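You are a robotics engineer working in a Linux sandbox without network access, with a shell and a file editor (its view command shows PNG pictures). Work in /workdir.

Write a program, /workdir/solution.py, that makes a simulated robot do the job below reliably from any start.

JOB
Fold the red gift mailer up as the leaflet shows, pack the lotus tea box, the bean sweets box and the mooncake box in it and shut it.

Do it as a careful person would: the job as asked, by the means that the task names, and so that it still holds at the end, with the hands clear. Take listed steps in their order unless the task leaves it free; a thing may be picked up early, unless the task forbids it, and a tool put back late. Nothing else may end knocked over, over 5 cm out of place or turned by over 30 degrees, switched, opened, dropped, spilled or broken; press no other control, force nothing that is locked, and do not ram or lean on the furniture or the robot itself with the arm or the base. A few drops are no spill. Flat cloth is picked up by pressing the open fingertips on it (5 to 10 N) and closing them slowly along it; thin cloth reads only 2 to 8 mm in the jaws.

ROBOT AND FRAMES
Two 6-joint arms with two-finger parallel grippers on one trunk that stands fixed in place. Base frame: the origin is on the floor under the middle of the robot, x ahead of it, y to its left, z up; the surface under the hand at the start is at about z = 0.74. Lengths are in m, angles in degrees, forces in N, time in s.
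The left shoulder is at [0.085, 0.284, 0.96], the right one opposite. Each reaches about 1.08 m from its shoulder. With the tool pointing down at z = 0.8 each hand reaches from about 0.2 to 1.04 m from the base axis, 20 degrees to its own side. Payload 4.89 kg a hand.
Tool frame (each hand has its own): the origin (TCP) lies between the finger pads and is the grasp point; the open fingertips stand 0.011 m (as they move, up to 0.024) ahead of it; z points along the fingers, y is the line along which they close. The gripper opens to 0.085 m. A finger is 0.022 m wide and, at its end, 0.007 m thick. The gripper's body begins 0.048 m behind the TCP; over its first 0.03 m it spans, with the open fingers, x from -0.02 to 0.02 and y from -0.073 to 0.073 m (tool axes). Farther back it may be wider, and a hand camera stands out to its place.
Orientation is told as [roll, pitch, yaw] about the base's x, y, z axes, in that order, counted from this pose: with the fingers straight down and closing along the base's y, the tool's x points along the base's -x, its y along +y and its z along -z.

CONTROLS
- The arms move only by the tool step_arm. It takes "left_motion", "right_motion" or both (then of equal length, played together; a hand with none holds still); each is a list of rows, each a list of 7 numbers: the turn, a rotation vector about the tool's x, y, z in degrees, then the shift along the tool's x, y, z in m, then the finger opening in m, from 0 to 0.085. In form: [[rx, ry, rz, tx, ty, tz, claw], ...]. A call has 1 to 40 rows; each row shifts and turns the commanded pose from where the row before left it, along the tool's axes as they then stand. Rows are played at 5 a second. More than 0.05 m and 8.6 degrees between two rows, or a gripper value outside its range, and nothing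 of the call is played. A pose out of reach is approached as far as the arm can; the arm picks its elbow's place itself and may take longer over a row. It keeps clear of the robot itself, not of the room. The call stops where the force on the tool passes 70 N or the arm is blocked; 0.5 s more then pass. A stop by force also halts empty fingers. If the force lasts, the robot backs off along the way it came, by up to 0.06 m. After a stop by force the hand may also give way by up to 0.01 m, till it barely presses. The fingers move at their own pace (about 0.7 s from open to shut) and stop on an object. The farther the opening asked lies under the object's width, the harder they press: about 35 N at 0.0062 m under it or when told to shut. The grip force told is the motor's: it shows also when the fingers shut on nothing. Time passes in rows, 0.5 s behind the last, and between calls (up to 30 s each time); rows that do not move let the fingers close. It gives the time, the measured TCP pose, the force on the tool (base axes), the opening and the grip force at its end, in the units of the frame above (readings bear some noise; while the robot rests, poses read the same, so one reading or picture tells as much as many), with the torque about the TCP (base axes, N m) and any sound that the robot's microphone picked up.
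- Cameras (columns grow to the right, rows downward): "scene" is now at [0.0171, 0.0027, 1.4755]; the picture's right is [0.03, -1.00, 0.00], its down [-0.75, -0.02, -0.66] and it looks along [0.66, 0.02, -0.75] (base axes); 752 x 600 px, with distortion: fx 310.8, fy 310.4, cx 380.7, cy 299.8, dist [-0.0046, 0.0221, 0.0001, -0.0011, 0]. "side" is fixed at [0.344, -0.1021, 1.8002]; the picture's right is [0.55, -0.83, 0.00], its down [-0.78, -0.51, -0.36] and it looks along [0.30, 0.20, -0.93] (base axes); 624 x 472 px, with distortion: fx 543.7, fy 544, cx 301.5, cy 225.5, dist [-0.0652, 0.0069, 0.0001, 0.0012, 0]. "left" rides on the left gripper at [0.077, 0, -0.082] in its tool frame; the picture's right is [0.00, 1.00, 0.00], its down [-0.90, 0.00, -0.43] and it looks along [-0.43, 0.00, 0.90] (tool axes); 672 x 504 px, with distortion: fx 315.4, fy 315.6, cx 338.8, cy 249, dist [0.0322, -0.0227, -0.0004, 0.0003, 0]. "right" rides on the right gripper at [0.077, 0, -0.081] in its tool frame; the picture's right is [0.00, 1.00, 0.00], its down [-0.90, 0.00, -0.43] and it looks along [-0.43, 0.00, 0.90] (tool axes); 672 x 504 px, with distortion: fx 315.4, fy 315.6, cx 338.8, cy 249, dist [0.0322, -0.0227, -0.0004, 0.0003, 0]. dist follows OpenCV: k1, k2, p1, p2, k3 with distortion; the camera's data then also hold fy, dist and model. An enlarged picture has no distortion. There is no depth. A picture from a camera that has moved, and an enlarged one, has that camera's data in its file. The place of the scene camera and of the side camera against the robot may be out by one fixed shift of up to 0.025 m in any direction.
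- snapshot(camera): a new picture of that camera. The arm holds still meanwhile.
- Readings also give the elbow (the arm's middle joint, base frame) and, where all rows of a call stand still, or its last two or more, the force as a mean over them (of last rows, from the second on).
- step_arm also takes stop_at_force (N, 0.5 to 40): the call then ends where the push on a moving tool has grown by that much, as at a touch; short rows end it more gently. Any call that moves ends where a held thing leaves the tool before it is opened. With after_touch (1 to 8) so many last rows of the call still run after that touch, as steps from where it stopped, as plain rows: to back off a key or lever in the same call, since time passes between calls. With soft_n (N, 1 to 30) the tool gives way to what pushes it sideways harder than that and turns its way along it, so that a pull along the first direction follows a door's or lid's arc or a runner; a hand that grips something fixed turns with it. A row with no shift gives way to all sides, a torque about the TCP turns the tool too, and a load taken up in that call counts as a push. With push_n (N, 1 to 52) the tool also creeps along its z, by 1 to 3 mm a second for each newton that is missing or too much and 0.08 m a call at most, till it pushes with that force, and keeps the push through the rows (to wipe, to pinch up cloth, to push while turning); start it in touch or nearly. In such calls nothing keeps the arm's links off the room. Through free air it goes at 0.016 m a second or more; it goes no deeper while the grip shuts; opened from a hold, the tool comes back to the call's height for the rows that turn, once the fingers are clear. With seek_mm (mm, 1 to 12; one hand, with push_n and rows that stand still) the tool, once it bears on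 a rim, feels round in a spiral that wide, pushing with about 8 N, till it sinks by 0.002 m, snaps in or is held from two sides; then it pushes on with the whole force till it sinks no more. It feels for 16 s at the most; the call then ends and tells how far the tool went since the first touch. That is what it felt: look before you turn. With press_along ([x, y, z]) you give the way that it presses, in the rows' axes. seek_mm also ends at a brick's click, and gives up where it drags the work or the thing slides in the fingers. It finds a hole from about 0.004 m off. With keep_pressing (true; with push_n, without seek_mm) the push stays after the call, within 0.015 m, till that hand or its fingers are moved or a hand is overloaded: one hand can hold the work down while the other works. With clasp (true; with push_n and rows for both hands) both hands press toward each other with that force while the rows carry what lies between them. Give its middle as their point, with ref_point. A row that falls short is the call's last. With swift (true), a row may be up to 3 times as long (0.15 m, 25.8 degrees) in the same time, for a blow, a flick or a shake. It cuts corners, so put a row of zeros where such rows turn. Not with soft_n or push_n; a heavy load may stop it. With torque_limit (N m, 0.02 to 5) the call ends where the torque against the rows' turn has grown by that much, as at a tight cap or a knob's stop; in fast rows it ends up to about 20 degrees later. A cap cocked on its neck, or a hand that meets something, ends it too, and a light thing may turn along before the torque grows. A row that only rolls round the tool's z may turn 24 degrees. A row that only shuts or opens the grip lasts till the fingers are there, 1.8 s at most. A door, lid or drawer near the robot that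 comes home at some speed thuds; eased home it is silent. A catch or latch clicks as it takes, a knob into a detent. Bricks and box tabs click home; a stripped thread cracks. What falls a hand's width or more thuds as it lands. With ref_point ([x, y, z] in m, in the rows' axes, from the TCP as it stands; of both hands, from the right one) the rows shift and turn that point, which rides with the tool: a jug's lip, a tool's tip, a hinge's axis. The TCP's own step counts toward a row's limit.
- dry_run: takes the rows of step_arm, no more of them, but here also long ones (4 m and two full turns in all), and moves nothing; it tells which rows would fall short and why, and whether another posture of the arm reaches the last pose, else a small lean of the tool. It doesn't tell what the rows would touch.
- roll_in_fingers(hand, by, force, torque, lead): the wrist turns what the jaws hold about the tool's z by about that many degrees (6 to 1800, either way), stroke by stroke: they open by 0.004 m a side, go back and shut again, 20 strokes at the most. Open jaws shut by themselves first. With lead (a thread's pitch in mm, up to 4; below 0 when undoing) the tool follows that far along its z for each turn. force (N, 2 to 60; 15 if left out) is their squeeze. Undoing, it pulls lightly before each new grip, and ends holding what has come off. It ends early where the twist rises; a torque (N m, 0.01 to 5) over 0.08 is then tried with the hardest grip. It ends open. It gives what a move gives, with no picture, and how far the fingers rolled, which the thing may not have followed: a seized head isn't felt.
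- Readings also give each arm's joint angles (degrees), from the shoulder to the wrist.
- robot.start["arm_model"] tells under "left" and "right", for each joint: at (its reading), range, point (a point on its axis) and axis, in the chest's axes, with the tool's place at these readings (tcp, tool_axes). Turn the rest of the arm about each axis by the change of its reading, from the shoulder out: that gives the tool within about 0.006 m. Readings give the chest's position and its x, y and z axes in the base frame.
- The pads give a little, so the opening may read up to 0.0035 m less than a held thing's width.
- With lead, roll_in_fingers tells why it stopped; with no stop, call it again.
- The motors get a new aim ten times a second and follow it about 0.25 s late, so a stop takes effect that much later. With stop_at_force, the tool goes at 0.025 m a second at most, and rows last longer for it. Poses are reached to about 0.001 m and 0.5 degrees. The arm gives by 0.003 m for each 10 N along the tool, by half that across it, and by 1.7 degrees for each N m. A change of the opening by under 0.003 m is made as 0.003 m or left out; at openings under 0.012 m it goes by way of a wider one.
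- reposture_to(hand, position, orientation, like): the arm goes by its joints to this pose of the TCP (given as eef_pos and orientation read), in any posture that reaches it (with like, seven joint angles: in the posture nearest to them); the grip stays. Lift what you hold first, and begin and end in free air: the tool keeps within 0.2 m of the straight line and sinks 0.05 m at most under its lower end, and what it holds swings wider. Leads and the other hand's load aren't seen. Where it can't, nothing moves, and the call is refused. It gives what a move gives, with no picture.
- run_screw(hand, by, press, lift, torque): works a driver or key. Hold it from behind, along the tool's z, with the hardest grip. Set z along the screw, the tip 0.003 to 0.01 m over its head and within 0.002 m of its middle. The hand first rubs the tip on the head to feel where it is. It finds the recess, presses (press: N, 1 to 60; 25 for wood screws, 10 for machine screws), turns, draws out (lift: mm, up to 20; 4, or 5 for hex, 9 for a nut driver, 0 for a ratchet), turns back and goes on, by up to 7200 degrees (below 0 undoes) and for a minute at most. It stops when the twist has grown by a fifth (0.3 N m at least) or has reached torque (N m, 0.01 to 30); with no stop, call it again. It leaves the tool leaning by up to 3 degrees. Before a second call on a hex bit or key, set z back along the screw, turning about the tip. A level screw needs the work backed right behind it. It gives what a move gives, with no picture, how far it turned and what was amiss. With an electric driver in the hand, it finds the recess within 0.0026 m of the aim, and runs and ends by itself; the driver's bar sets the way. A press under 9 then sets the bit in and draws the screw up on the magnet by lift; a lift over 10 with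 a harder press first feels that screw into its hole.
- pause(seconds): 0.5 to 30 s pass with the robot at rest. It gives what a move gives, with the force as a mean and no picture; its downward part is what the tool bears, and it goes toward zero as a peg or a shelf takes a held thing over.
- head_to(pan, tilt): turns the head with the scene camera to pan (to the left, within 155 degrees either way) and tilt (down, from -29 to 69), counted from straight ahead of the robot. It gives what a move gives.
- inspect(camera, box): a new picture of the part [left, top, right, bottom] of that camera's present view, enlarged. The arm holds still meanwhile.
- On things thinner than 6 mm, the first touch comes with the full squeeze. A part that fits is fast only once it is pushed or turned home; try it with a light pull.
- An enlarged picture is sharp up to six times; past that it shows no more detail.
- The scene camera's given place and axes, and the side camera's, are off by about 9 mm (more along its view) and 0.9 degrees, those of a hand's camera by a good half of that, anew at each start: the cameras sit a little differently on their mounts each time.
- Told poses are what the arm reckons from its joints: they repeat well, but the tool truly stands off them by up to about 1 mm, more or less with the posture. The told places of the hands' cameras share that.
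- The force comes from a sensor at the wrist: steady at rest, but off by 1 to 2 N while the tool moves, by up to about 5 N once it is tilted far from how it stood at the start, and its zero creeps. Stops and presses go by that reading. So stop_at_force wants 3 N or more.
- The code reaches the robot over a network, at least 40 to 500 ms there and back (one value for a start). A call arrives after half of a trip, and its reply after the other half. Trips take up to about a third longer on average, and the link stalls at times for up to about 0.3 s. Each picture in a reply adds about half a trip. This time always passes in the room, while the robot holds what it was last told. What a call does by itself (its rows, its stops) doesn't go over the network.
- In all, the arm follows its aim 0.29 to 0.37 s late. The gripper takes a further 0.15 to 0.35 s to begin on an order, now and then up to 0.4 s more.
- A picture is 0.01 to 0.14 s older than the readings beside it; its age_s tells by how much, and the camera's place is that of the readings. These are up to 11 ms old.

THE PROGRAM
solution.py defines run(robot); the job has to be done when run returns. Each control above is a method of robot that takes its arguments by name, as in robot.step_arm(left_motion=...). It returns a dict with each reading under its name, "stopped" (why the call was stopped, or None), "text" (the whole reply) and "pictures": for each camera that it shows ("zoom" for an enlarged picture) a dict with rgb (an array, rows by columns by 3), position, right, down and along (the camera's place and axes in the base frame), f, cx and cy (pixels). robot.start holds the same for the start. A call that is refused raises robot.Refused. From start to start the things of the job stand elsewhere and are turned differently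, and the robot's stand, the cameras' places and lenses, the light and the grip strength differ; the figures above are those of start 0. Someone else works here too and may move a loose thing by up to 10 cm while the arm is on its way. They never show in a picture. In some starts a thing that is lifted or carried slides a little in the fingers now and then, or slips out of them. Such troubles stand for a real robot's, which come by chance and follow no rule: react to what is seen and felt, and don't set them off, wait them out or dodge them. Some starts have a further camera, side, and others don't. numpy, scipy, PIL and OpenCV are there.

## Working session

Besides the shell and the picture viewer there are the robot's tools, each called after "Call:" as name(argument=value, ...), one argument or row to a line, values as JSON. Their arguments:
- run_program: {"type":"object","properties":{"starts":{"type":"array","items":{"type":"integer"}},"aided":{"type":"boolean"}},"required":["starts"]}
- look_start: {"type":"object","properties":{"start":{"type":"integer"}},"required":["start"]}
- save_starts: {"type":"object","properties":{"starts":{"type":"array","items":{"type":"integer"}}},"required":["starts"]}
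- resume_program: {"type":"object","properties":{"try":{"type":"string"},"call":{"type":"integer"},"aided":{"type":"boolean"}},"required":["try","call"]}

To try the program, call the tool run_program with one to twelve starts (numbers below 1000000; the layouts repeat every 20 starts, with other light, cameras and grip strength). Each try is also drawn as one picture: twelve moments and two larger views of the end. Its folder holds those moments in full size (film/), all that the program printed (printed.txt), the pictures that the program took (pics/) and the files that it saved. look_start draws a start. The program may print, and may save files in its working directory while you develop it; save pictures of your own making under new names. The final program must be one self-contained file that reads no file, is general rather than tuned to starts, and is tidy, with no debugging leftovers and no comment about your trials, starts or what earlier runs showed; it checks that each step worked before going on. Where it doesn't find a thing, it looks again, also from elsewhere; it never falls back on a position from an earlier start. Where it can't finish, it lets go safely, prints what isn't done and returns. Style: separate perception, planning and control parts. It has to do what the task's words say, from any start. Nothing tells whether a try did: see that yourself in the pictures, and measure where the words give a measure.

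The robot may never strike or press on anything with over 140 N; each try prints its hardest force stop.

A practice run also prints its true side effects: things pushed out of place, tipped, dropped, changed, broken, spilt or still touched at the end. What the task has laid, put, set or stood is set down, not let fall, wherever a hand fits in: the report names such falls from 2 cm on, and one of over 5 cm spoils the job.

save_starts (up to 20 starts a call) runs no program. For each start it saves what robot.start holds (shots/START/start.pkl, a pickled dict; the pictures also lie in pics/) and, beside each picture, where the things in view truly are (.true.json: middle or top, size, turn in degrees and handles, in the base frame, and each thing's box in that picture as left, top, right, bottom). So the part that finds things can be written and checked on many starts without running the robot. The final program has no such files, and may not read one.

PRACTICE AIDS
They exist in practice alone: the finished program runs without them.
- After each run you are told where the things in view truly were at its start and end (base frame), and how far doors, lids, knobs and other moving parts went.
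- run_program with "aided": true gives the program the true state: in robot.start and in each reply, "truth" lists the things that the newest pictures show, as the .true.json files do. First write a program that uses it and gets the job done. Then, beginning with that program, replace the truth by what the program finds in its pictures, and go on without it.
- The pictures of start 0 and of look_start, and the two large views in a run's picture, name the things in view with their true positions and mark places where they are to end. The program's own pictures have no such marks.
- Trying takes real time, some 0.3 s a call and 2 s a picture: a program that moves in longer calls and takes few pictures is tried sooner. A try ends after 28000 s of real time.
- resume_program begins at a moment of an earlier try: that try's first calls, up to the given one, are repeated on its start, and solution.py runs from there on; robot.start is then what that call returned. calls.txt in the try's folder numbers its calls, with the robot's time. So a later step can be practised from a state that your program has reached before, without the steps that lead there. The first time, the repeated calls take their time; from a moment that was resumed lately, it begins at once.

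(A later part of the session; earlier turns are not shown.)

```bash
cd /workdir; cat src/e_control.py; sed -n 1,300p src/f_job.py
```

```text
# ------------------------------------------------------------------- control

CAMERA_AZIMUTH_FROM = {LEFT: -30, RIGHT: -330}   # each wrist turns through 360 degrees from here


class Arms:
    """Plays paths of poses on the two arms and keeps their latest readings."""

    def __init__(self, robot):
        self.robot = robot
        self.reading = robot.start
        self.clicks = 0          # heard during the step in hand
        self.aim = {hand: self.pose(hand) for hand in HAND_NAME}

    def read(self, hand, what):
        return np.array(self.reading[f"{HAND_NAME[hand]}_{what}"], float)

    def force(self, hand):
        return self.read(hand, "wrist_force")

    def pose(self, hand):
        axes = Rotation.from_euler("xyz", self.read(hand, "orientation"), degrees=True).as_matrix() @ TOOL_DOWN
        gap = float(np.clip(self.read(hand, "width") * 1000, 0, 85))
        tip = self.read(hand, "eef_pos") * 1000 + axes[:, 2] * tip_ahead(gap)
        return self.unwound(hand, pose_from(tip, axes, gap))

    @staticmethod
    def unwound(hand, pose):
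        pose = np.array(pose, float)
        pose[3] = (pose[3] - CAMERA_AZIMUTH_FROM[hand]) % 360 + CAMERA_AZIMUTH_FROM[hand]
        return pose

    def adopt_measured(self, hand):
        self.aim[hand] = opened(self.pose(hand), self.aim[hand][6])

    def trim(self):
        """With both hands in free air, take up the small offset between their aims and their places."""
        for hand in HAND_NAME:
            tcp = self.read(hand, "eef_pos") * 1000
            self.aim[hand][:3] += 0.7 * (tcp - tcp_of(self.aim[hand]))
            if np.abs(self.pose(hand)[3:6] - self.aim[hand][3:6]).max() > 0.7:
                self.adopt_measured(hand)

    def press(self, contacts, force):
        """Press the fingertips, now just above the poses {hand: pose}, on what lies there."""
        free = {hand: self.force(hand)[2] for hand in contacts}
        depth = {hand: force / 2.6 for hand in contacts}
        for _ in range(3):
            self.go({hand: shifted(pose, z=-depth[hand]) for hand, pose in contacts.items()}, step=5)
            missing = {hand: force - (self.force(hand)[2] - free[hand]) for hand in contacts}
            if all(abs(value) < 0.2 * force + 0.5 for value in missing.values()):
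                return
            depth = {hand: depth[hand] + np.clip(missing[hand] / 2.8, -4, 4) for hand in contacts}
        if max(missing.values()) > 0.5 * force:
            raise Trouble("a hand does not bear on the mailer")

    def grip(self, hand, gap):
        """Move the fingers alone."""
        self.go({hand: [opened(self.aim[hand], gap)] * 3})

    def holds(self, hand, width):
        return abs(self.pose(hand)[6] - width) < 2.2 and self.read(hand, "grip_force") > 1.5

    def move(self, paths, step=45, carrying=False, **options):
        """Move the hands together along {hand: poses}, `step` mm a row at most.

        Card that leaves the fingers ends a call too, which matters only when `carrying`.
        Returns why the move was cut short, or None.
        """
        rows = self.sampled(paths, step)
        retries = 0 if carrying else 3
        while len(next(iter(rows.values()))):
            motions = {HAND_NAME[h] + "_motion": self.encoded(h, poses[:40]) for h, poses in rows.items()}
            self.reading = self.robot.step_arm(**motions, **options)
            self.clicks += self.reading["text"].count("click")
            why = self.reading["stopped"] or ("out of reach" if "out of reach" in self.reading["text"] else None)
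            if why:
                for hand in rows:
                    self.adopt_measured(hand)
                if "held thing left" not in why or not retries:
                    return why
                retries -= 1
                done = max(np.linalg.norm(p[:40, :3] - self.aim[h][:3], axis=1).argmin() for h, p in rows.items())
                rows = self.sampled({h: list(p[min(done + 1, len(p) - 1):]) for h, p in rows.items()}, step)
                continue
            for hand, poses in rows.items():
                self.aim[hand] = poses[:40][-1]
            rows = {hand: poses[40:] for hand, poses in rows.items()}
        return None

    def go(self, paths, step=45, **options):
        """Like move, for a move that must not be cut short."""
        why = self.move(paths, step, **options)
        if why:
            raise Trouble(f"a move was cut short: {why}")

    def sampled(self, paths, step):
        paths = {h: [self.unwound(h, p) for p in (path if isinstance(path, list) else [path])]
                 for h, path in paths.items()}
        count = max(map(len, paths.values()))
        paths = {h: [self.aim[h]] + path + path[-1:] * (count - len(path)) for h, path in paths.items()}
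        rows = {hand: [] for hand in paths}
        for i in range(count):
            n = 1
            for path in paths.values():
                change = path[i + 1] - path[i]
                swing = np.hypot(change[3], np.hypot(*change[4:6])) + 0.3 * min(abs(change[3]), np.hypot(*change[4:6]))
                shift = max(np.linalg.norm(change[:3]), np.linalg.norm(tcp_of(path[i + 1]) - tcp_of(path[i])))
                n = max(n, int(np.ceil(shift / step)), int(np.ceil(swing / 7.5)), int(np.ceil(abs(change[6]) / 22)))
            lagging = any(abs(path[i + 1][6] - path[i][6]) > 25 for path in paths.values())    # the fingers do
            for hand, path in paths.items():
                rows[hand] += list(np.linspace(path[i], path[i + 1], n + 1)[1:]) + [path[i + 1]] * (3 * lagging)
        return {hand: np.array(poses) for hand, poses in rows.items()}

    def encoded(self, hand, poses):
        rows, before = [], self.aim[hand]
        for pose in poses:
            axes = tool_axes(before)
            swing = Rotation.from_matrix(axes.T @ tool_axes(pose)).as_rotvec(degrees=True)
            shift = (tcp_of(pose) - tcp_of(before)) @ axes / 1000
            rows.append([float(v) for v in (*swing, *shift, np.clip(pose[6] / 1000, 0, 0.085))])
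            before = pose
        return rows

    def wait(self, seconds):
        self.reading = self.robot.pause(seconds=seconds)


# ----------------------------------------------------------------------- job

class Job:
    """The steps of the job.  Each begins and ends with the hands standing by, and tells whether it worked."""

    def __init__(self, robot):
        self.robot, self.arms, self.sight = robot, Arms(robot), Sight(robot)
        self.overview = []       # pictures of the whole table
        self.failures = 0        # of the step in hand
        self.load = None         # the hand that holds a box, and the pose in which it took it
        self.to_do = [
            ("find the mailer", self.survey),
            ("move the boxes out of the way", self.clear_space),
            ("fold up the back wall", self.raise_back_wall),
            ("fold up the front wall", self.raise_front_wall),
            ("fold in the right ears", partial(self.fold_ears, RIGHT)),
            ("fold in the left ears", partial(self.fold_ears, LEFT)),
            ("roll the right wall over its ears", partial(self.roll_side, RIGHT)),
            ("roll the left wall over its ears", partial(self.roll_side, LEFT)),
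            (f"pack the {LOTUS}", partial(self.pack_at_side, LOTUS, RIGHT)),
            (f"pack the {BEAN}", partial(self.pack_at_side, BEAN, LEFT)),
            (f"pack the {MOONCAKE}", partial(self.pack_between, MOONCAKE)),
            ("fold in the left wing", partial(self.fold_wing, LEFT)),
            ("fold in the right wing", partial(self.fold_wing, RIGHT)),
            ("fold in the tuck flap", self.crease_tuck),
            ("shut the lid", self.shut_lid)]

    def work(self):
        while self.to_do:
            self.arms.clicks = 0
            for self.failures in range(4):
                try:
                    if self.to_do[0][1]():
                        break
                except Trouble as trouble:
                    print(f"Could not {self.to_do[0][0]}: {trouble}")
                    self.let_go()
                    if self.overview:
                        self.look()
            else:
                return
            self.to_do.pop(0)

    def let_go(self):
        """Put back what is held, and draw both hands back and up."""
        arms = self.arms
        if self.load:
            hand, pose = self.load
            high = shifted(pose, z=100)
            arms.move({hand: [shifted(arms.aim[hand], z=max(high[2] - arms.aim[hand][2], 0)), high]})
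            self.set_down(hand, pose)
        for hand in HAND_NAME:
            loose = opened(arms.aim[hand], min(arms.aim[hand][6] + 12, 85))
            back = shifted(loose, *tool_axes(loose)[:, 2] * -45)
            rise = self.sight.state["z"] + 170 - back[2]
            if rise > -45:
                arms.move({hand: [loose] * 3 + [back, shifted(back, z=max(rise, 0))]}, step=25)

    # -- looking

    def both_to(self, frame, pose):
        self.arms.go({hand: frame.seen_from(hand)(pose) for hand in HAND_NAME})

    def stand_by(self, higher=0):
        frame = Frame(self.sight.mailer().origin, self.sight.table.yaw)
        self.both_to(frame, shifted(STAND_BY, x=higher / 2, z=higher))
        self.arms.trim()

    def look(self, expected=None):
        for higher in (0, 90):
            self.stand_by(higher)
            if self.sight.look(expected or {}):
                return
        raise Trouble("the mailer cannot be made out")

    def survey(self):
        sight = self.sight
        for pan, tilt in ((0, 58), (20, 45), (-20, 45)):
            if sight.glance():
                break
            self.robot.head_to(pan=pan, tilt=tilt)
        else:
            raise Trouble("the table's edge is not in sight")
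        x, y, _ = sight.table.local(sight.mailer().point((0, 40, 0)))
        frame, pictures = Frame(sight.table.point((x, 0, 0)), sight.table.yaw), []
        for pose in (pose_at((170, max(y - 30, 160), 200), -90, (25, 0), 85),
                     pose_at((150, np.clip(y, 110, 150), 170), 0, (8, 0), 85)):
            self.both_to(frame, pose)
            pictures += sight.hand_pictures()
        self.arms.trim()
        if not sight.calibrate(pictures):
            return False
        self.overview = pictures + self.look_round(380, 110)
        return True

    def look_round(self, x, y):
        self.both_to(self.sight.table, pose_at((x, y, 260), -90, gap=85))
        return self.sight.hand_pictures()

    def look_inside(self, hand, *names):
        """The named boxes as they lie in the mailer; None for one that does not."""
        self.arms.go({hand: self.sight.mailer()(OVER_FLOOR)})
        picture = self.sight.picture(HAND_NAME[hand])
        return [self.sight.packed_box(name, picture) for name in names]

    def search_box(self, name):
        for x, y in ((380, 110), (210, 110), (450, 250), (230, 260)):
            box = self.sight.find_box(name, self.look_round(x, y))
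            if box:
                return box
        self.stand_by()
        box, = self.look_inside(RIGHT, name)
        if not box:
            raise Trouble(f"the {name} is not in sight")
        return box

    # -- boxes

    def hand_for(self, box):
        return RIGHT if self.sight.table.local(box.origin)[0] > 0 else LEFT

    def pick(self, name, height=5):
        """Take hold of a box once two looks agree on it.  Returns the hand, or None if the box lies packed."""
        arms, sight = self.arms, self.sight
        before = missed = None
        for _ in range(14):
            box = sight.boxes.get(name) or self.search_box(name)
            if sight.inside(box):
                return None
            hand = self.hand_for(box)
            if sight.beside(box):
                self.slide(name, hand, way_from_mailer(box, sight.mailer()))
            elif not box.agrees_with(before):
                self.travel(hand, with_gap(shifted(grasp(hand, box, height), z=70), 85))
                before = box
                if not sight.find_box(name, [sight.picture(HAND_NAME[hand])]):
                    arms.go({hand: shifted(arms.aim[hand], z=110)})
                continue
            elif not box.lies_flat():
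                self.lay_flat(hand, box)
            elif box.agrees_with(missed) and sight.others(name):
                self.slide(name, hand, way_from_others(box, sight.others(name)))
            elif self.take(hand, box, height, spare=30):
                return hand
            before, missed = None, box
        raise Trouble(f"the {name} cannot be grasped")

    def take(self, hand, box, height, spare):
        """Come down on a box with the jaws `spare` wider than it, and shut them on it."""
        arms, pose = self.arms, grasp(hand, box, height)
        ready = opened(pose, min(box.size[0] + spare, 85))
        arms.go({hand: [shifted(ready, z=45), shifted(ready, z=28)]})
        if not arms.move({hand: ready}, step=5, stop_at_force=7):
            arms.grip(hand, box.size[0] + 6)
            arms.grip(hand, pose[6])
            if arms.holds(hand, box.size[0]):
                self.load = hand, pose
                return True
        arms.grip(hand, ready[6])
        arms.go({hand: shifted(arms.aim[hand], z=70)})
        return False

    def travel(self, hand, pose):
        """Go to a pose over the table, coming down on it from above if the way is long."""
        now = self.arms.aim[hand]
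        if np.linalg.norm((pose - now)[:2]) < 70:
            return self.arms.go({hand: pose})
        level = self.sight.state["z"] + 120
        self.arms.go({hand: [shifted(p, z=max(level - p[2], 0)) for p in (now, pose)] + [pose]})

    def lay_flat(self, hand, box):
        """Tip over a box that stands on an edge, toward the robot."""
        way = box.axes[:, 0] * -np.sign(box.axes[0, 0])
        touch = with_gap(grasp(hand, box, box.size[2] - 6), 0)
        start, end = (shifted(touch, *way * by) for by in (-box.size[0] / 2 - 20, 0.5 * box.size[2]))
        self.arms.go({hand: [shifted(start, z=45), start]})
        self.arms.go({hand: [end, shifted(end, z=60)]}, step=10)

    def slide(self, name, hand, way):
        """Draw a box that the open hand cannot get round over the table, with a fingertip on its top."""
        arms, f = self.arms, self.sight.mailer().seen_from(hand)
        touch = on_box(self.sight.boxes[name], f)
        self.sight.boxes[name] = None
        self.travel(hand, f(shifted(touch, x=80, z=110)))
        arms.go({hand: f(shifted(touch, x=20, z=40))}, step=25)
        self.lower(hand, f(shifted(touch, z=-12)))
        arms.press({hand: arms.aim[hand]}, 5)
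        arms.go({hand: [shifted(arms.aim[hand], *way[:2], z) for z in (0, 15, 90)]}, step=15)

    def carry(self, name, hand, path):
        """Carry the held box along the path; False if it gets lost on the way."""
        why = self.arms.move({hand: path}, step=30, carrying=True)
        if self.lost(name, hand):
            return False
        if why:
            raise Trouble(f"a move was cut short: {why}")
        return True

    def lost(self, name, hand):
        """Whether the box has left the fingers; if so, the hand draws up."""
        if self.arms.holds(hand, BOX_SIZE[name][0]):
            return False
        print(f"The {name} slipped out of the fingers.")
        self.load = self.sight.boxes[name] = None
        self.arms.go({hand: shifted(self.arms.aim[hand], z=70)})
        return True

    def lower(self, hand, pose):
        """Feel down to the pose; returns how far above it the hand was stopped."""
        self.arms.move({hand: shifted(pose, z=8)}, step=5, carrying=True, stop_at_force=5)
        if self.arms.aim[hand][2] < pose[2] + 9:
            self.arms.move({hand: pose}, step=2, carrying=True, stop_at_force=5)
        return self.arms.aim[hand][2] - pose[2]

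    def release(self, hand):
        self.arms.grip(hand, self.arms.aim[hand][6] + 10)
        self.load = None
        self.arms.go({hand: [shifted(self.arms.aim[hand], z=rise) for rise in (20, 75)]})

    def set_down(self, hand, pose):
        self.lower(hand, shifted(pose, z=-0.5))
        self.release(hand)

    def clear_space(self):
        sight = self.sight
        for name in BOX_SIZE:
            if name not in sight.boxes:
                sight.find_box(name, self.overview)
        for name in BOX_SIZE:
            for _ in range(4):
                box = sight.boxes[name] or self.search_box(name)
                if not in_the_way(box.origin, sight.state, sight.table):
                    break
                self.park(name)
            else:
                return False
        self.look_round(300, 110)
        self.look()
        return True

    def park(self, name):
        sight = self.sight
        hand = self.pick(name)
        spots = parking_spots(sight.boxes[name], sight.others(name), sight.state, sight.table)
        spot = next((spot for spot in spots if any(bare(picture, spot, 60) for picture in self.overview)), None)
        if spot is None:
            raise Trouble(f"there is no free place for the {name}")
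        pose = self.load[1]
        place = regrasped(pose, spot + (0, 0, 5), 180)
        if self.carry(name, hand, [shifted(pose, z=40), shifted(place, z=40), shifted(place, z=15)]):
            self.set_down(hand, place)
            self.arms.go({hand: opened(self.arms.aim[hand], 85)})
            sight.find_box(name, [sight.picture(HAND_NAME[hand])])

    def put_in(self, name, x, height, above_floor=0):
        """Bring a box into the mailer at x, gripped `height` above its underside."""
        arms, sight = self.arms, self.sight
        for _ in range(5):
            hand = self.pick(name, height)
            if hand is None:
                return
            pose, f = self.load[1], sight.mailer()
            place = regrasped(pose, f.point((x, 2, CARD + height + above_floor)), f.yaw - 90)
            arms.go({-hand: f.seen_from(-hand)(STAND_BY)})
            way = [regrasped(pose, f.point(spot), f.yaw - 90) for spot in way_over_wall(hand, x, height)]
            seated = self.carry(name, hand, [shifted(pose, z=45), *way]) and self.seat(name, hand, place)
            if not seated:
                self.stand_by()
            box, = self.look_inside(hand, name)
            if box and not seated and has_room(box, f) and self.take(hand, box, height, spare=10):
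                self.load = hand, pose
                place = regrasped(arms.aim[hand], place[:3], place[3])
                if self.carry(name, hand, [shifted(arms.aim[hand], z=12), shifted(place, z=12)]):
                    self.seat(name, hand, place)
            self.look()
            if box:
                return

    def seat(self, name, hand, place):
        """Lower the held box to its place, feeling for a way past what it meets, and let go of it."""
        arms = self.arms
        for aside in (0, 3, -3):
            if aside:
                arms.go({hand: shifted(arms.aim[hand], z=8)}, step=8)
            short = self.lower(hand, shifted(place, *self.sight.mailer().axes[:, 0] * aside))
            if self.lost(name, hand):
                return False
            if short < 6:
                break
        self.release(hand)
        return True

    def pack_at_side(self, name, side):
        """Set a box down near the middle, where the hand has room, and push it to its side."""
        arms, width = self.arms, BOX_SIZE[name][0]
        self.put_in(name, side * (44.5 - width / 2), 5)
        fist = FIST
        for _ in range(3):
```

```bash
cd /workdir; sed -n 300,600p src/f_job.py; cat dev/x9.py dev/x_drops.py dev/x_res.py dev/x_dev.py dev/build.py dev/mkres.py
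```

```text
        for _ in range(3):
            box, = self.look_inside(side, name)
            if not box:
                break
            f = self.sight.mailer().seen_from(side)
            x, y, _ = f.local(box.origin)
            reach = f.local(box.corners())[:, 0].max()
            if reach > OUTER_FACE - 2.5:
                break
            start = pose_at((x - width / 2 - FIST - 3.5, y, CARD + 5), -90)
            end = pose_at((OUTER_FACE - width - fist, y, CARD + 5), -90)
            arms.go({side: f([shifted(start, z=70), shifted(start, z=28)])})
            if self.lower(side, f(start)) < 5:
                arms.go({side: f(end)}, step=6)
                fist -= 2
            arms.go({side: [shifted(arms.aim[side], *f.axes @ (-3, 0, rise)) for rise in (0, 60)]})
        self.look()
        return box is not None

    def pack_between(self, name):
        """Lower the last box into the slot between the others, as far as the fingers go."""
        viewer = RIGHT if self.failures % 2 else LEFT
        self.stand_by()
        right, left = self.look_inside(viewer, LOTUS, BEAN)
        f = self.sight.mailer()
        if not (right and left):
            return False
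        slot = f.local(right.corners())[:, 0].min(), f.local(left.corners())[:, 0].max()
        self.stand_by()
        self.put_in(name, np.clip(np.mean(slot), -20, 20), 11, above_floor=10.5)
        packed = all(self.look_inside(viewer, *BOX_SIZE))
        self.look()
        return packed

    # -- folding

    def drag_to(self, goal, within):
        """Drag the card with two fingertips till it lies at the goal, `within` so much along its y."""
        arms, sight = self.arms, self.sight
        for _ in range(12):
            x, y, _ = goal.local(sight.mailer().origin)
            if abs(x) < 15 and abs(y) < within and abs(wrap(sight.mailer().yaw - goal.yaw)) < 2.5:
                return
            place = next_place(sight.mailer(), sight.table, goal)
            paths = drag_stroke(sight.mailer(), sight.table, place)
            arms.go({hand: [shifted(path[0], z=z) for z in (100, 25, 3)] for hand, path in paths.items()})
            arms.press({hand: path[0] for hand, path in paths.items()}, 11)
            arms.go({hand: [shifted(pose, z=arms.aim[hand][2] - path[0][2]) for pose in path[1:]]
                     for hand, path in paths.items()}, step=15)
            arms.go({hand: [shifted(arms.aim[hand], z=z) for z in (15, 100)] for hand in paths})
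            sight.expect_at(place)
            self.look()
        raise Trouble("the card does not follow the fingers")

    def raise_back_wall(self):
        self.drag_to(edge_place(self.sight.table), 3)
        arms, f = self.arms, self.sight.mailer()
        hold, aside = pressing(-30, 12, 180, (-15, -15)), pressing(-150, -26, 180, (-28, 0), 34)
        arms.go({LEFT: f([levering(120), levering(12)]),
                 RIGHT: f([shifted(under_lid(10, 110), z=120), under_lid(10, 110)])})
        arms.go({LEFT: f(levering(-6))}, step=6)
        arms.go({RIGHT: f(under_lid(10))}, step=20)
        arms.go({LEFT: f([levering(z) for z in (-2, 2, 25)] + [shifted(hold, z=z) for z in (30, 12, 3)])})
        arms.press({LEFT: f(hold)}, 18)
        arms.go({RIGHT: f([under_lid(a) for a in (*steps(10, 80, 9), *steps(80, 36, 11))])})
        arms.go({LEFT: f([shifted(hold, z=20), shifted(aside, z=20), shifted(aside, z=3)])})
        arms.press({LEFT: f(aside)}, 18)
        arms.go({RIGHT: f([under_lid(a) for a in steps(36, 146, 9)])})
        arms.wait(4)
        arms.go({RIGHT: f([under_lid(a) for a in steps(146, 70, 10)] + [under_lid(70, 190)])})
        arms.go({LEFT: f(shifted(aside, z=40))})
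        self.look({"back wall": 72})
        return self.sight.angle("back wall") > 60

    def raise_front_wall(self):
        self.drag_to(edge_place(self.sight.table), 4)
        arms, f = self.arms, self.sight.mailer()
        hold, start, end = pressing(28, 12, -90, (35, 0)), under_front_wall(-22, 56), under_front_wall(70)
        arms.go({LEFT: f([shifted(start, y=-42, z=120), shifted(start, y=-42, z=40), shifted(start, y=-14), start]),
                 RIGHT: f([shifted(hold, x=60, y=-20, z=150), shifted(hold, z=30), shifted(hold, z=3)])})
        arms.press({RIGHT: f(hold)}, 18)
        for first, last in ((-22, 20), (20, 60), (60, 140)):
            arms.go({LEFT: f([under_front_wall(a, blend(a, (-22, 56), (60, 50))) for a in steps(first, last, 8)])})
        arms.wait(4)
        arms.go({LEFT: f([under_front_wall(a) for a in steps(140, 70, 10)] + [shifted(end, z=60)])})
        arms.go({LEFT: f(shifted(end, x=-60, z=90)), RIGHT: f([shifted(hold, z=30), shifted(hold, x=40, z=100)])})
        self.look({"front wall": 76})
        return self.sight.angle("front wall") > 60

    def fold_ears(self, side):
        arms, sight = self.arms, self.sight
        self.drag_to(work_place(sight.table), 15)
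        f, hold = sight.mailer().seen_from(side), pressing(-25, 0, 180, (-28, -3))
        ears = {end: f"{HAND_NAME[side]} {wall} ear" for end, wall in ((-1, "front"), (1, "back"))}
        arms.go({-side: f([shifted(hold, x=-40, y=-20, z=110), shifted(hold, z=30), shifted(hold, z=3)]),
                 side: f(pose_at((190, -100, 130), -90, (45, 0)))})
        arms.press({-side: f(hold)}, 18)
        for end, ear in ears.items():
            if sight.angle(ear) > 68:
                continue
            push = partial(behind_ear, end, sight.angle(PANELS[ear].parent))
            arms.go({side: f([shifted(push(-28), x=60, z=70), push(-28)])})
            arms.go({side: f([push(a) for a in steps(-28, 146, 12)])})
            arms.wait(3)
            arms.go({side: f([push(a) for a in steps(146, 62, 17)]
                             + [shifted(push(62), x=25, y=end * 8, z=25), shifted(push(62), x=80, z=80)])})
        arms.go({-side: f([shifted(hold, z=30), shifted(hold, x=-40, y=-20, z=110)])})
        self.look(dict.fromkeys(ears.values(), 83))
        return all(sight.angle(ear) > 68 for ear in ears.values())

    def stand_walls_upright(self, hand):
        """Press down the ears on the hand's side, which rights the front and the back wall."""
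        arms, f = self.arms, self.sight.mailer().seen_from(hand)
        arms.go({hand: f([shifted(on_ears(0), x=20, z=70), shifted(on_ears(0), z=8)])})
        free = arms.force(hand)[2]
        for share in (0, 0.28, 0.55, 0.8, 1):
            arms.go({hand: f(shifted(on_ears(share), z=-EAR_STROKE))}, step=4)
        if arms.force(hand)[2] - free < 1.5:
            raise Trouble("the fingers miss the ears")

    def hold_far_side(self, side):
        """Pinch the other side's ears or wall, and return the path on which the hand lets go."""
        f, pinch = self.sight.mailer().seen_from(side), pinching_far_side()
        ready = with_gap(pinch, 30)
        way_in = [shifted(ready, y=-40, z=110), shifted(ready, y=-24, z=60), ready]
        self.arms.go({-side: f(way_in)})
        self.arms.go({-side: f(pinch)})
        return f(way_in[::-1])

    def pull_ears_down(self, hand, by):
        """Draw the pinched ears down, which rights the front and the back wall by about a degree a millimetre."""
        goal = self.arms.pose(hand)[2] - by
        for _ in range(5):
            missing = self.arms.pose(hand)[2] - goal
            if missing < 0.5 or self.arms.force(hand)[2] > 35:
                break
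            self.arms.go({hand: shifted(self.arms.aim[hand], z=-missing)}, step=2)
        self.arms.adopt_measured(hand)
        self.arms.go({hand: self.arms.aim[hand]})

    def roll_side(self, side):
        arms, sight, f = self.arms, self.sight, self.sight.mailer().seen_from(side)
        outer, top, inner, *ears = (f"{HAND_NAME[side]} {part}" for part in
                                    ("outer wall", "wall top", "inner wall", "front ear", "back ear"))
        first_side = f"{HAND_NAME[-side]} outer wall" not in sight.fixed
        if sight.angle(inner):
            away = self.hold_far_side(side)
            if first_side:
                self.pull_ears_down(-side, 9 if sight.angle(outer) < 75 else 3)
            self.raise_side_again(side)
        else:
            if first_side:
                self.stand_walls_upright(side)
            away = self.hold_far_side(side)
            self.raise_side(side)
        sight.state.update({top: 88, inner: 92})
        self.latch_side(side, ease_hold=not first_side)
        arms.go({side: f(shifted(ON_SIDE, x=30, y=-30, z=70)), -side: away})
        if arms.clicks:
            sight.lock({outer: 90, top: 88, inner: 92, **dict.fromkeys(ears, 90)})
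            self.look({"front wall": 87, "back wall": 86})
        else:
            self.look({outer: 50, top: 45, inner: 70})
        return arms.clicks > 0

    def raise_side(self, side):
        """Tilt the mailer to get a finger under the side wall, lift the wall and roll it over the ears."""
        arms, f, start = self.arms, self.sight.mailer().seen_from(side), under_side(8)
        arms.go({side: [shifted(arms.aim[side], z=25), *f([shifted(start, x=34, z=z) for z in (90, 25)])]})
        arms.go({side: f(shifted(start, x=32)), -side: f([pinching_far_side(3), pinching_far_side(6)])}, step=8)
        arms.go({side: f(start)}, step=15)
        arms.go({side: f([under_side(a) for a in (14, 20, 26, 32)]),
                 -side: f([pinching_far_side(tilt) for tilt in (4, 2, 0, 0)])})
        for first, last in ((32, 60), (60, 90)):
            arms.go({side: f([under_side(a) for a in steps(first, last, 6)])})
        for first, last in ((105, 120), (120, 150), (150, 180), (180, 200), (200, 220)):
            arms.go({side: f([over_side(a) for a in steps(first, last, 10)])})
            if abs(arms.force(side)[2]) > 25:
                raise Trouble("the inner wall is caught")

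    def raise_side_again(self, side):
        """Stand up a rolled wall that has not latched, and get the jaws round it."""
        arms, f, start = self.arms, self.sight.mailer().seen_from(side), outside_wall(35, 50, 85)
        arms.go({side: f([shifted(start, x=60, z=80), shifted(start, x=45, z=10), start])})
        arms.go({side: f([outside_wall(a, 50, 85) for a in steps(35, 90, 8)])})
        for lean, gap in ((35, 70), (20, 58), (8, 54)):
            arms.go({side: f(outside_wall(90, lean, gap))}, step=10)

    def latch_side(self, side, ease_hold):
        """Close the jaws on the double wall and press it down till its two tabs click into the floor."""
        arms, f = self.arms, self.sight.mailer().seen_from(side)
        for lean, closed in ((15, 12.5), (20, 12.5), (24, 13.5), (20, 14.5)):
            for share, gap in ((0.5, 52), (1, 29 + lean), (1, 20 + lean), (0.65, 25), (0.25, 17), (0, 8)):
                arms.go({side: f(astride_side(share * lean, gap))}, step=8)
            if arms.pose(side)[6] < closed:
                break
        if ease_hold:
            arms.grip(-side, 13)     # lets the front wall settle out of the way
        self.work_tabs_in(side)
        arms.grip(side, 30)
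        arms.go({side: f([ROUND_SIDE, shifted(ROUND_SIDE, z=65)])}, step=25)
        for force in (15, 24, 33):
            arms.go({side: f([shifted(ON_SIDE, z=z) for z in (29, 4)])})
            arms.press({side: f(ON_SIDE)}, force)
            arms.go({side: f(shifted(ON_SIDE, z=29))})
            if arms.clicks >= 2:
                break

    def work_tabs_in(self, side):
        """Squeeze the double wall lower and lower down, which brings its tabs over their slots."""
        arms, f = self.arms, self.sight.mailer().seen_from(side)
        loose = max(arms.pose(side)[6] + 2.5, 14)
        for gap, depth in ((loose, 32), (loose, 46), (5, 46), (13, 47), (13, 54), (5, 54), (14, 55)):
            arms.move({side: f([astride_side(0, gap, depth)] * 2)}, step=8)

    def hold_front_wall(self, hand):
        """Pinch the front wall, and return the path on which the hand lets go of it."""
        f = self.sight.mailer().seen_from(-hand)
        pinch = pose_at((28, -HALF_DEPTH, 40), 180, (-30, 0))
        ready = with_gap(pinch, 22)
        way_in = [shifted(ready, x=-110, y=-15, z=105), shifted(ready, x=-26, z=45), ready]
        self.arms.go({hand: f(way_in)})
        self.arms.go({hand: f([pinch] * 4 + [shifted(pinch, z=-3)])})
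        return f([ready] + way_in[::-1])

    def fold_wing(self, side):
        arms, f, wing = self.arms, self.sight.mailer().seen_from(side), f"{HAND_NAME[side]} lid wing"
        peak = WING_PEAKS[self.sight.angle(wing) > 60]
        away, start = self.hold_front_wall(-side), behind_wing(-25)
        arms.go({side: f([pose_at((200, -20, 150), 0, (45, 0)), shifted(start, x=70, z=30),
                          shifted(start, x=35, z=15), start])})
        for first, last in ((-25, 30), (30, 90), (90, 125), (125, peak)):
            arms.go({side: f([behind_wing(a) for a in steps(first, last, 8)])})
        arms.wait(4)
        arms.go({side: f([behind_wing(a) for a in steps(peak, 75, 10)]
                         + [shifted(behind_wing(75), x=50, z=30), pose_at((180, -40, 170), 0, (40, 0), 44)])})
        arms.go({-side: away})
        self.look({wing: 90, "lid": self.sight.angle("lid")})
        return self.sight.angle(wing) > 86

    def crease_tuck(self):
        arms, f = self.arms, self.sight.mailer()
        away = self.hold_front_wall(LEFT)
        arms.go({RIGHT: f([pose_at((150, -20, 270), 0, (25, 0), 40), holding_tuck(0, 40, 60), holding_tuck(0, 40)])})
        arms.go({RIGHT: f(holding_tuck(0))})
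        arms.go({RIGHT: f([holding_tuck(a) for a in steps(0, 84, 6)])})
        arms.wait(2)
        arms.go({RIGHT: f([holding_tuck(a) for a in steps(84, 46, 7)] + [holding_tuck(46, 30)] * 3
                          + [holding_tuck(46, 30, 50), pose_at((170, -60, 240), -45, (25, 0), 60)])})
        arms.go({LEFT: away})
        self.look({"tuck flap": 45, "lid": self.sight.angle("lid")})
        return self.sight.angle("tuck flap") > 30

    def shut_lid(self):
        arms, sight, f = self.arms, self.sight, self.sight.mailer()
        start, rest = sight.angle("back wall") + sight.angle("lid") - 90, sight.angle("tuck flap")
        start, touch = min(start, 60), on_tuck(min(start, 60), rest)
        arms.go({RIGHT: f([pose_at((150, -30, max(touch[2] + 60, 200)), -30, (12, 0), 46), shifted(touch, y=10, z=60),
                           shifted(touch, z=6)]),
                 LEFT: f([pose_at((-200, -20, 140), 150, (-42, 0)), shifted(BACKSTOP, x=-190, y=25, z=70),
                          shifted(BACKSTOP, y=20)])})
        for first, last in ((0, 0.22), (0.22, 0.44), (0.44, 0.66), (0.66, 0.84), (0.84, 1)):
            shares = steps(first, last, 0.022)
            angles = [(blend(u, (0, start), (1, 69)), blend(u, (0, rest), (0.2, 70), (0.35, 100), (0.65, 112)))
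                      for u in shares]
            arms.go({RIGHT: f([on_tuck(lid, tuck) for lid, tuck in angles]),
                     LEFT: f([shifted(BACKSTOP, y=blend(u, (0.14, 20), (0.29, 0))) for u in shares])}, step=8)
            if np.linalg.norm(arms.force(RIGHT)) > 16:
                raise Trouble("the lid is caught")
        for lid, gap in ((72, 52), (75, 58), (78, 64)):
            arms.go({RIGHT: f(on_lid(lid, gap))})
        for first, last in ((78, 84), (84, 90), (90, 95)):
            arms.go({RIGHT: f([on_lid(a, 64) for a in steps(first, last, 2)])}, step=8)
        arms.wait(6)
        arms.go({RIGHT: f([on_lid(a, 64) for a in steps(95, 78, 4)] + [shifted(on_lid(78, 64), x=20, z=60)]),
                 LEFT: f([shifted(BACKSTOP, y=14, z=5)])}, step=10)
        arms.go({LEFT: f([shifted(BACKSTOP, x=-60, y=24, z=70), shifted(BACKSTOP, x=-170, z=110)])})
        arms.wait(5)
        self.look({"lid": 90, "tuck flap": 90})
        return sight.angle("lid") > 84


def run(robot):
    job = Job(robot)
    try:
        job.work()
    except (Trouble, robot.Refused) as trouble:
        print(f"Stopped: {trouble}")
        job.let_go()
    if job.to_do:
        print("Not done: " + ", ".join(what for what, _ in job.to_do))
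    else:
        print("The mailer is folded, packed and shut.")
def tune(J):
    preset(J); J.to_do=J.to_do[:3]; drops=DROPS; real=J.carry
    def carry(name,hand,path):
        if len(path)==4 and drops.get(name):
            x=drops[name].pop(0); a,b=path[1],path[2]; p=a+(b-a)*(240-x)/(240-42)
            J.arms.move({hand:[path[0],a,p]},step=30,carrying=True); J.arms.move({hand:[opened(p,p[6]+10)]*3}); r=J.lost(name,hand)
            J.robot.snapshot(camera=HAND_NAME[hand]); print('DROP',name,x,J.robot.boxes(),J.robot.T[name].get('tilt')); return not r
        return real(name,hand,path)
    J.carry=carry
DROPS={LOTUS:[150,112],BEAN:[125,200],MOONCAKE:[133,102]}

def preset(J):
    V=J.sight; V.state={'x': 584.62, 'y': 0.36, 'z': 739.79, 'yaw': -89.96, 'front wall': 87.95, 'back wall': 86.28, 'lid': 0.0, 'tuck flap': 0.0, 'left front ear': 90.0, 'left back ear': 90.0, 'left lid wing': 0.0, 'left outer wall': 90.0, 'left wall top': 88.0, 'left inner wall': 92.0, 'right front ear': 90.0, 'right back ear': 90.0, 'right lid wing': 0.0, 'right outer wall': 90.0, 'right wall top': 88.0, 'right inner wall': 92.0}; V.fixed={'right inner wall', 'left inner wall', 'right wall top', 'left wall top', 'left outer wall', 'right back ear', 'right outer wall', 'left back ear', 'right front ear', 'left front ear'}
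    V.mounts.update({k:np.array(v) for k,v in {'left': [0.641, -0.289, 0.751, -4.466, 1.945, 0.557], 'right': [-0.582, 0.063, 0.534, -2.733, 2.602, 2.131], 'scene': [0.0, 0.0, 0.0, 0.0, 0.0, 0.0]}.items()}); V.table=Frame((481.9,0,740),-90.0); print('  calib edge 481.9 -90.0')
    J.overview=[0]; J.to_do=J.to_do[8:]; skip=None
    if skip:
        A=J.arms; f=getattr(J,skip); A.go=A.press=A.wait=lambda *a,**k:None
        def g(*a):
            del A.go,A.press,A.wait; setattr(J,skip,f); return f(*a)
        setattr(J,skip,g)


# ---- development only
import os, builtins, time, pickle
try: SID=int(os.getcwd().split('start')[-1].split('_')[0])
except Exception: SID=0
_log=open('log.txt','w'); _full=open('full.txt','w')
def print(*a,**k): builtins.print(*a,file=_log,flush=True); builtins.print(*a,file=_full,flush=True)
ab=lambda k:''.join(w[0] for w in k.split()) if ' ' in k else k
class Spy:
    def __init__(s,robot):
        s.r=robot; s.sim=type(robot).__name__ in('Sim','Kin'); s.old={}; s.old2={}; s.start=robot.start; s.Refused=robot.Refused; s.T={}; s.n=0; s.notes=[]; s.all=[]; s.last=robot.start; s.note(robot.start); s.job=None; s.pics=[]; s.fmax=0
    def note(s,r):
        for t in r.get('truth') or []: s.T[t['name'].replace('red gift mailer ','')]=t
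        s.seen=[t['name'].replace('red gift mailer ','') for t in r.get('truth') or []]
        if 'left_eef_pos' in r:
            s.last=r
            if s.n:
                s.notes=[l[:200] for l in r['text'].split('\n') if not l.startswith(('t:','left_','right_','chest','head pan')) and 'joints allow' not in l and 'picture' not in l]; s.all+=s.notes
                s.fmax=max(s.fmax,*[np.linalg.norm(r[h+'_wrist_force']) for h in('left','right')])
        return r
    def __getattr__(s,k):
        f=getattr(s.r,k)
        def g(**a):
            s.n+=1; r=s.note(f(**a))
            if k=='snapshot': s.pics=(s.pics+[(a['camera'],r['pictures'].get(a['camera']))])[-2:]
            if k in('step_arm','pause') and s.job: builtins.print(s.line(),*s.notes,file=_full,flush=True)
            return r
        return g
    def frame(s):
        m=s.T.get('red gift mailer'); return Frame((m['centre'][0]*1000,m['centre'][1]*1000,740),m['yaw']) if m else s.job.sight.mailer()
    def angles(s): return {k:t['now'] for k,t in s.T.items() if 'now' in t}
    def changed(s,old):
        ch={k:round(v) for k,v in s.angles().items() if abs(v-old.get(k,0))>1.5}; old.update(ch); return ' '.join(f'{ab(k)}{v}' for k,v in ch.items())
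    def where(s):
        F=s.frame(); m=s.T.get('red gift mailer',{}); return f"@{F.origin[0]:.0f},{F.origin[1]:.0f},{F.yaw:.0f}"+(f" tilt{m['tilt']:.0f}" if m.get('tilt') else '')
    def line(s):
        F=s.frame(); o=[]; a=s.job.arms; keep=a.reading; a.reading=s.last
        for h in (LEFT,RIGHT):
            t=F.local(a.pose(h)[:3])
            if t[2]<160 or np.hypot(*t[:2])<150: o.append(f"{'LR'[h>0]} {t[0]:.0f},{t[1]:.0f},{t[2]:.1f} F"+','.join(f'{x:.0f}' for x in a.force(h)@F.axes)+(f" w{a.pose(h)[6]:.0f}" if a.pose(h)[6]>1.5 else ''))
        a.reading=keep; return f"#{s.n} t{s.last['t']:.0f} "+' | '.join(o)+' '+s.where()+' '+s.changed(s.old)
    def box(s,name):
        t=s.T[name]; return Box(t['centre'][0]*1000,t['centre'][1]*1000,740,t['yaw'],BOX_SIZE[name])
    def boxes(s):
        F=s.frame(); return ' '.join(f"{n[0]}:{F.local(s.box(n).origin)[0]:.0f},{F.local(s.box(n).origin)[1]:.0f},{s.T[n]['centre'][2]*1000-740:.0f},{wrap(s.box(n).yaw-F.yaw,90):.0f}" for n in BOX_SIZE if n in s.T)
class TruthSight(Sight):
    def sync(s):
        F=s.robot.frame(); s.state.update(s.robot.angles(),x=F.origin[0],y=F.origin[1],yaw=F.yaw); s.table=Frame((s.robot.r.edge*1000,0,740),-90); return True
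    def picture(s,camera): s.robot.snapshot(camera=camera)
    def glance(s): return s.sync()
    def calibrate(s,p): return s.sync()
    def look(s,e): s.robot.snapshot(camera='left'); return s.sync()
    def find_box(s,name,p):
        b=s.boxes[name]=s.robot.box(name); b.origin[2]+=CARD*s.inside(b); return b
    def packed_box(s,name,p):
        b=s.find_box(name,p); b=s.boxes[name]=b if s.inside(b) else None; return b
SUP=[0]; _fm=fit_mailer
def fit_mailer(*a):
    SUP[0]=_fm(*a); return SUP[0]
def devjob(robot):
    global bare
    s=Spy(robot); J=s.job=Job(s); V=J.sight
    if s.sim: V=J.sight=TruthSight(s); bare=lambda *a:True
    else:
        look,fb,cal=V.look,V.find_box,V.calibrate
        def dump(tag,**k): pickle.dump(dict(pics=dict(s.pics),truth=dict(s.T),seen=s.seen,mounts=V.mounts,**k),open(f'{tag}_{s.n:03d}.pkl','wb'))
        def lk(e):
            st=dict(V.state); fx=set(V.fixed); r=look(e); dump('look',state=st,fixed=fx,expected=e); F=s.frame(); A=s.angles(); er=(V.mailer().origin-F.origin)[:2]; ey=wrap(V.state['yaw']-F.yaw)
            bad=[k for k in PANELS if k in s.seen and k not in V.fixed and abs(V.state[k]-A[k])>4]
            t=f"  look {r} {SUP[0]:.2f} {er.round(1)} {ey:.1f} "+' '.join(f"{ab(k)}{V.state[k]:.0f}"+(f"({A[k]:.0f})" if k in s.seen else '') for k in dict.fromkeys([*e,*bad]))
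            print(t) if not r or np.hypot(*er)>2.5 or abs(ey)>1.5 or bad or not s.T else builtins.print(t,file=_full); return r
        def fbx(n,p):
            b=fb(n,p); dump('box',name=n,state=dict(V.state)); er=(b.origin-s.box(n).origin)[:2] if b and n in s.T else None
            t=f'  box {n[:4]} '+(f'{b.origin.round()} {b.yaw:.0f} {b.size} err {er if er is None else er.round(1)}' if b else 'none')
            print(t) if not b or er is not None and np.hypot(*er)>4 else builtins.print(t,file=_full); return b
        pb=V.packed_box
        def pbx(n,p):
            b=pb(n,p); dump('box',name=n,state=dict(V.state)); er=(b.origin-s.box(n).origin)[:2] if b and n in s.T else None
            t=f'  packed {n[:4]} '+(f'{V.mailer().local(b.origin).round()} {b.size} err {er if er is None else er.round(1)}' if b else 'none')
            print(t) if not b or er is not None and np.hypot(*er)>4 else builtins.print(t,file=_full); return b
        V.packed_box=pbx
        def cl(p):
            r=cal(p); print('  calib',r,(V.mailer().origin-s.frame().origin).round(1),'edge',V.table.origin[0].round(1),round(V.table.yaw,1)); return r
        V.look,V.find_box,V.calibrate=lk,fbx,cl
    def logged(what,f):
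        def g():
            r='X'; builtins.print('--',what,file=_full)
            try: r=f(); return r
            finally:
                notes=dict.fromkeys(' '.join(s.all).split(' ')) if s.sim else dict.fromkeys(n[:110] for n in s.all if 'click' not in n)
                print(f"#{s.n} t{s.last['t']:.0f} {what.split(' the ')[1][:14]}: {r} F{s.fmax:.0f}",s.where(),s.changed(s.old2),s.boxes() if 'box' in what or 'shut' in what else '',*notes); s.all=[]; s.fmax=0
        return g
    J.to_do=[(w,logged(w,f)) for w,f in J.to_do]; return J
def run(robot):
    J=devjob(robot)
    try: tune(J); J.work()
    except (Trouble,robot.Refused) as e: print('STOP',e); J.let_go()
    print('left to do',len(J.to_do)); J.arms.wait(20); print('end',J.robot.angles().get('lid'),J.robot.angles().get('tuck flap'))
def tune(J): pass
import sys,glob
def source(extra=()):
    return ''.join(open(f).read() for f in sorted(glob.glob('/workdir/src/*.py')))+''.join(open('/workdir/dev/'+f).read() for f in extra)
if __name__=='__main__': open('/workdir/solution.py','w').write(source(sys.argv[1:]))
"""mkres.py <run dir> <call> <step> [skip-until method] -> dev/x_res.py, presets the job for resume_program"""
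import sys,glob,pickle,re,numpy as np
d,call,step=sys.argv[1],int(sys.argv[2]),int(sys.argv[3]); skip=sys.argv[4] if len(sys.argv)>4 else None
fs=sorted(glob.glob(f'/workdir/runs/{d}/look_*.pkl')); f=next((f for f in fs if int(f[-7:-4])>call),fs[-1]); D=pickle.load(open(f,'rb'))
m=re.search(r'edge ([\d.]+) ([-\d.]+)',open(f'/workdir/runs/{d}/log.txt').read())
open('/workdir/dev/x_res.py','w').write(f'''
def preset(J):
    V=J.sight; V.state={ {k:round(float(v),2) for k,v in D['state'].items()} }; V.fixed={D['fixed'] or 'set()'}
    V.mounts.update({{k:np.array(v) for k,v in { {k:v.round(3).tolist() for k,v in D['mounts'].items()} }.items()}}); V.table=Frame(({m[1]},0,740),{m[2]}); print('  calib edge {m[1]} {m[2]}')
    J.overview=[0]; J.to_do=J.to_do[{step}:]; skip={skip!r}
    if skip:
        A=J.arms; f=getattr(J,skip); A.go=A.press=A.wait=lambda *a,**k:None
        def g(*a):
            del A.go,A.press,A.wait; setattr(J,skip,f); return f(*a)
        setattr(J,skip,g)
''')
print(f,D['fixed'])
```

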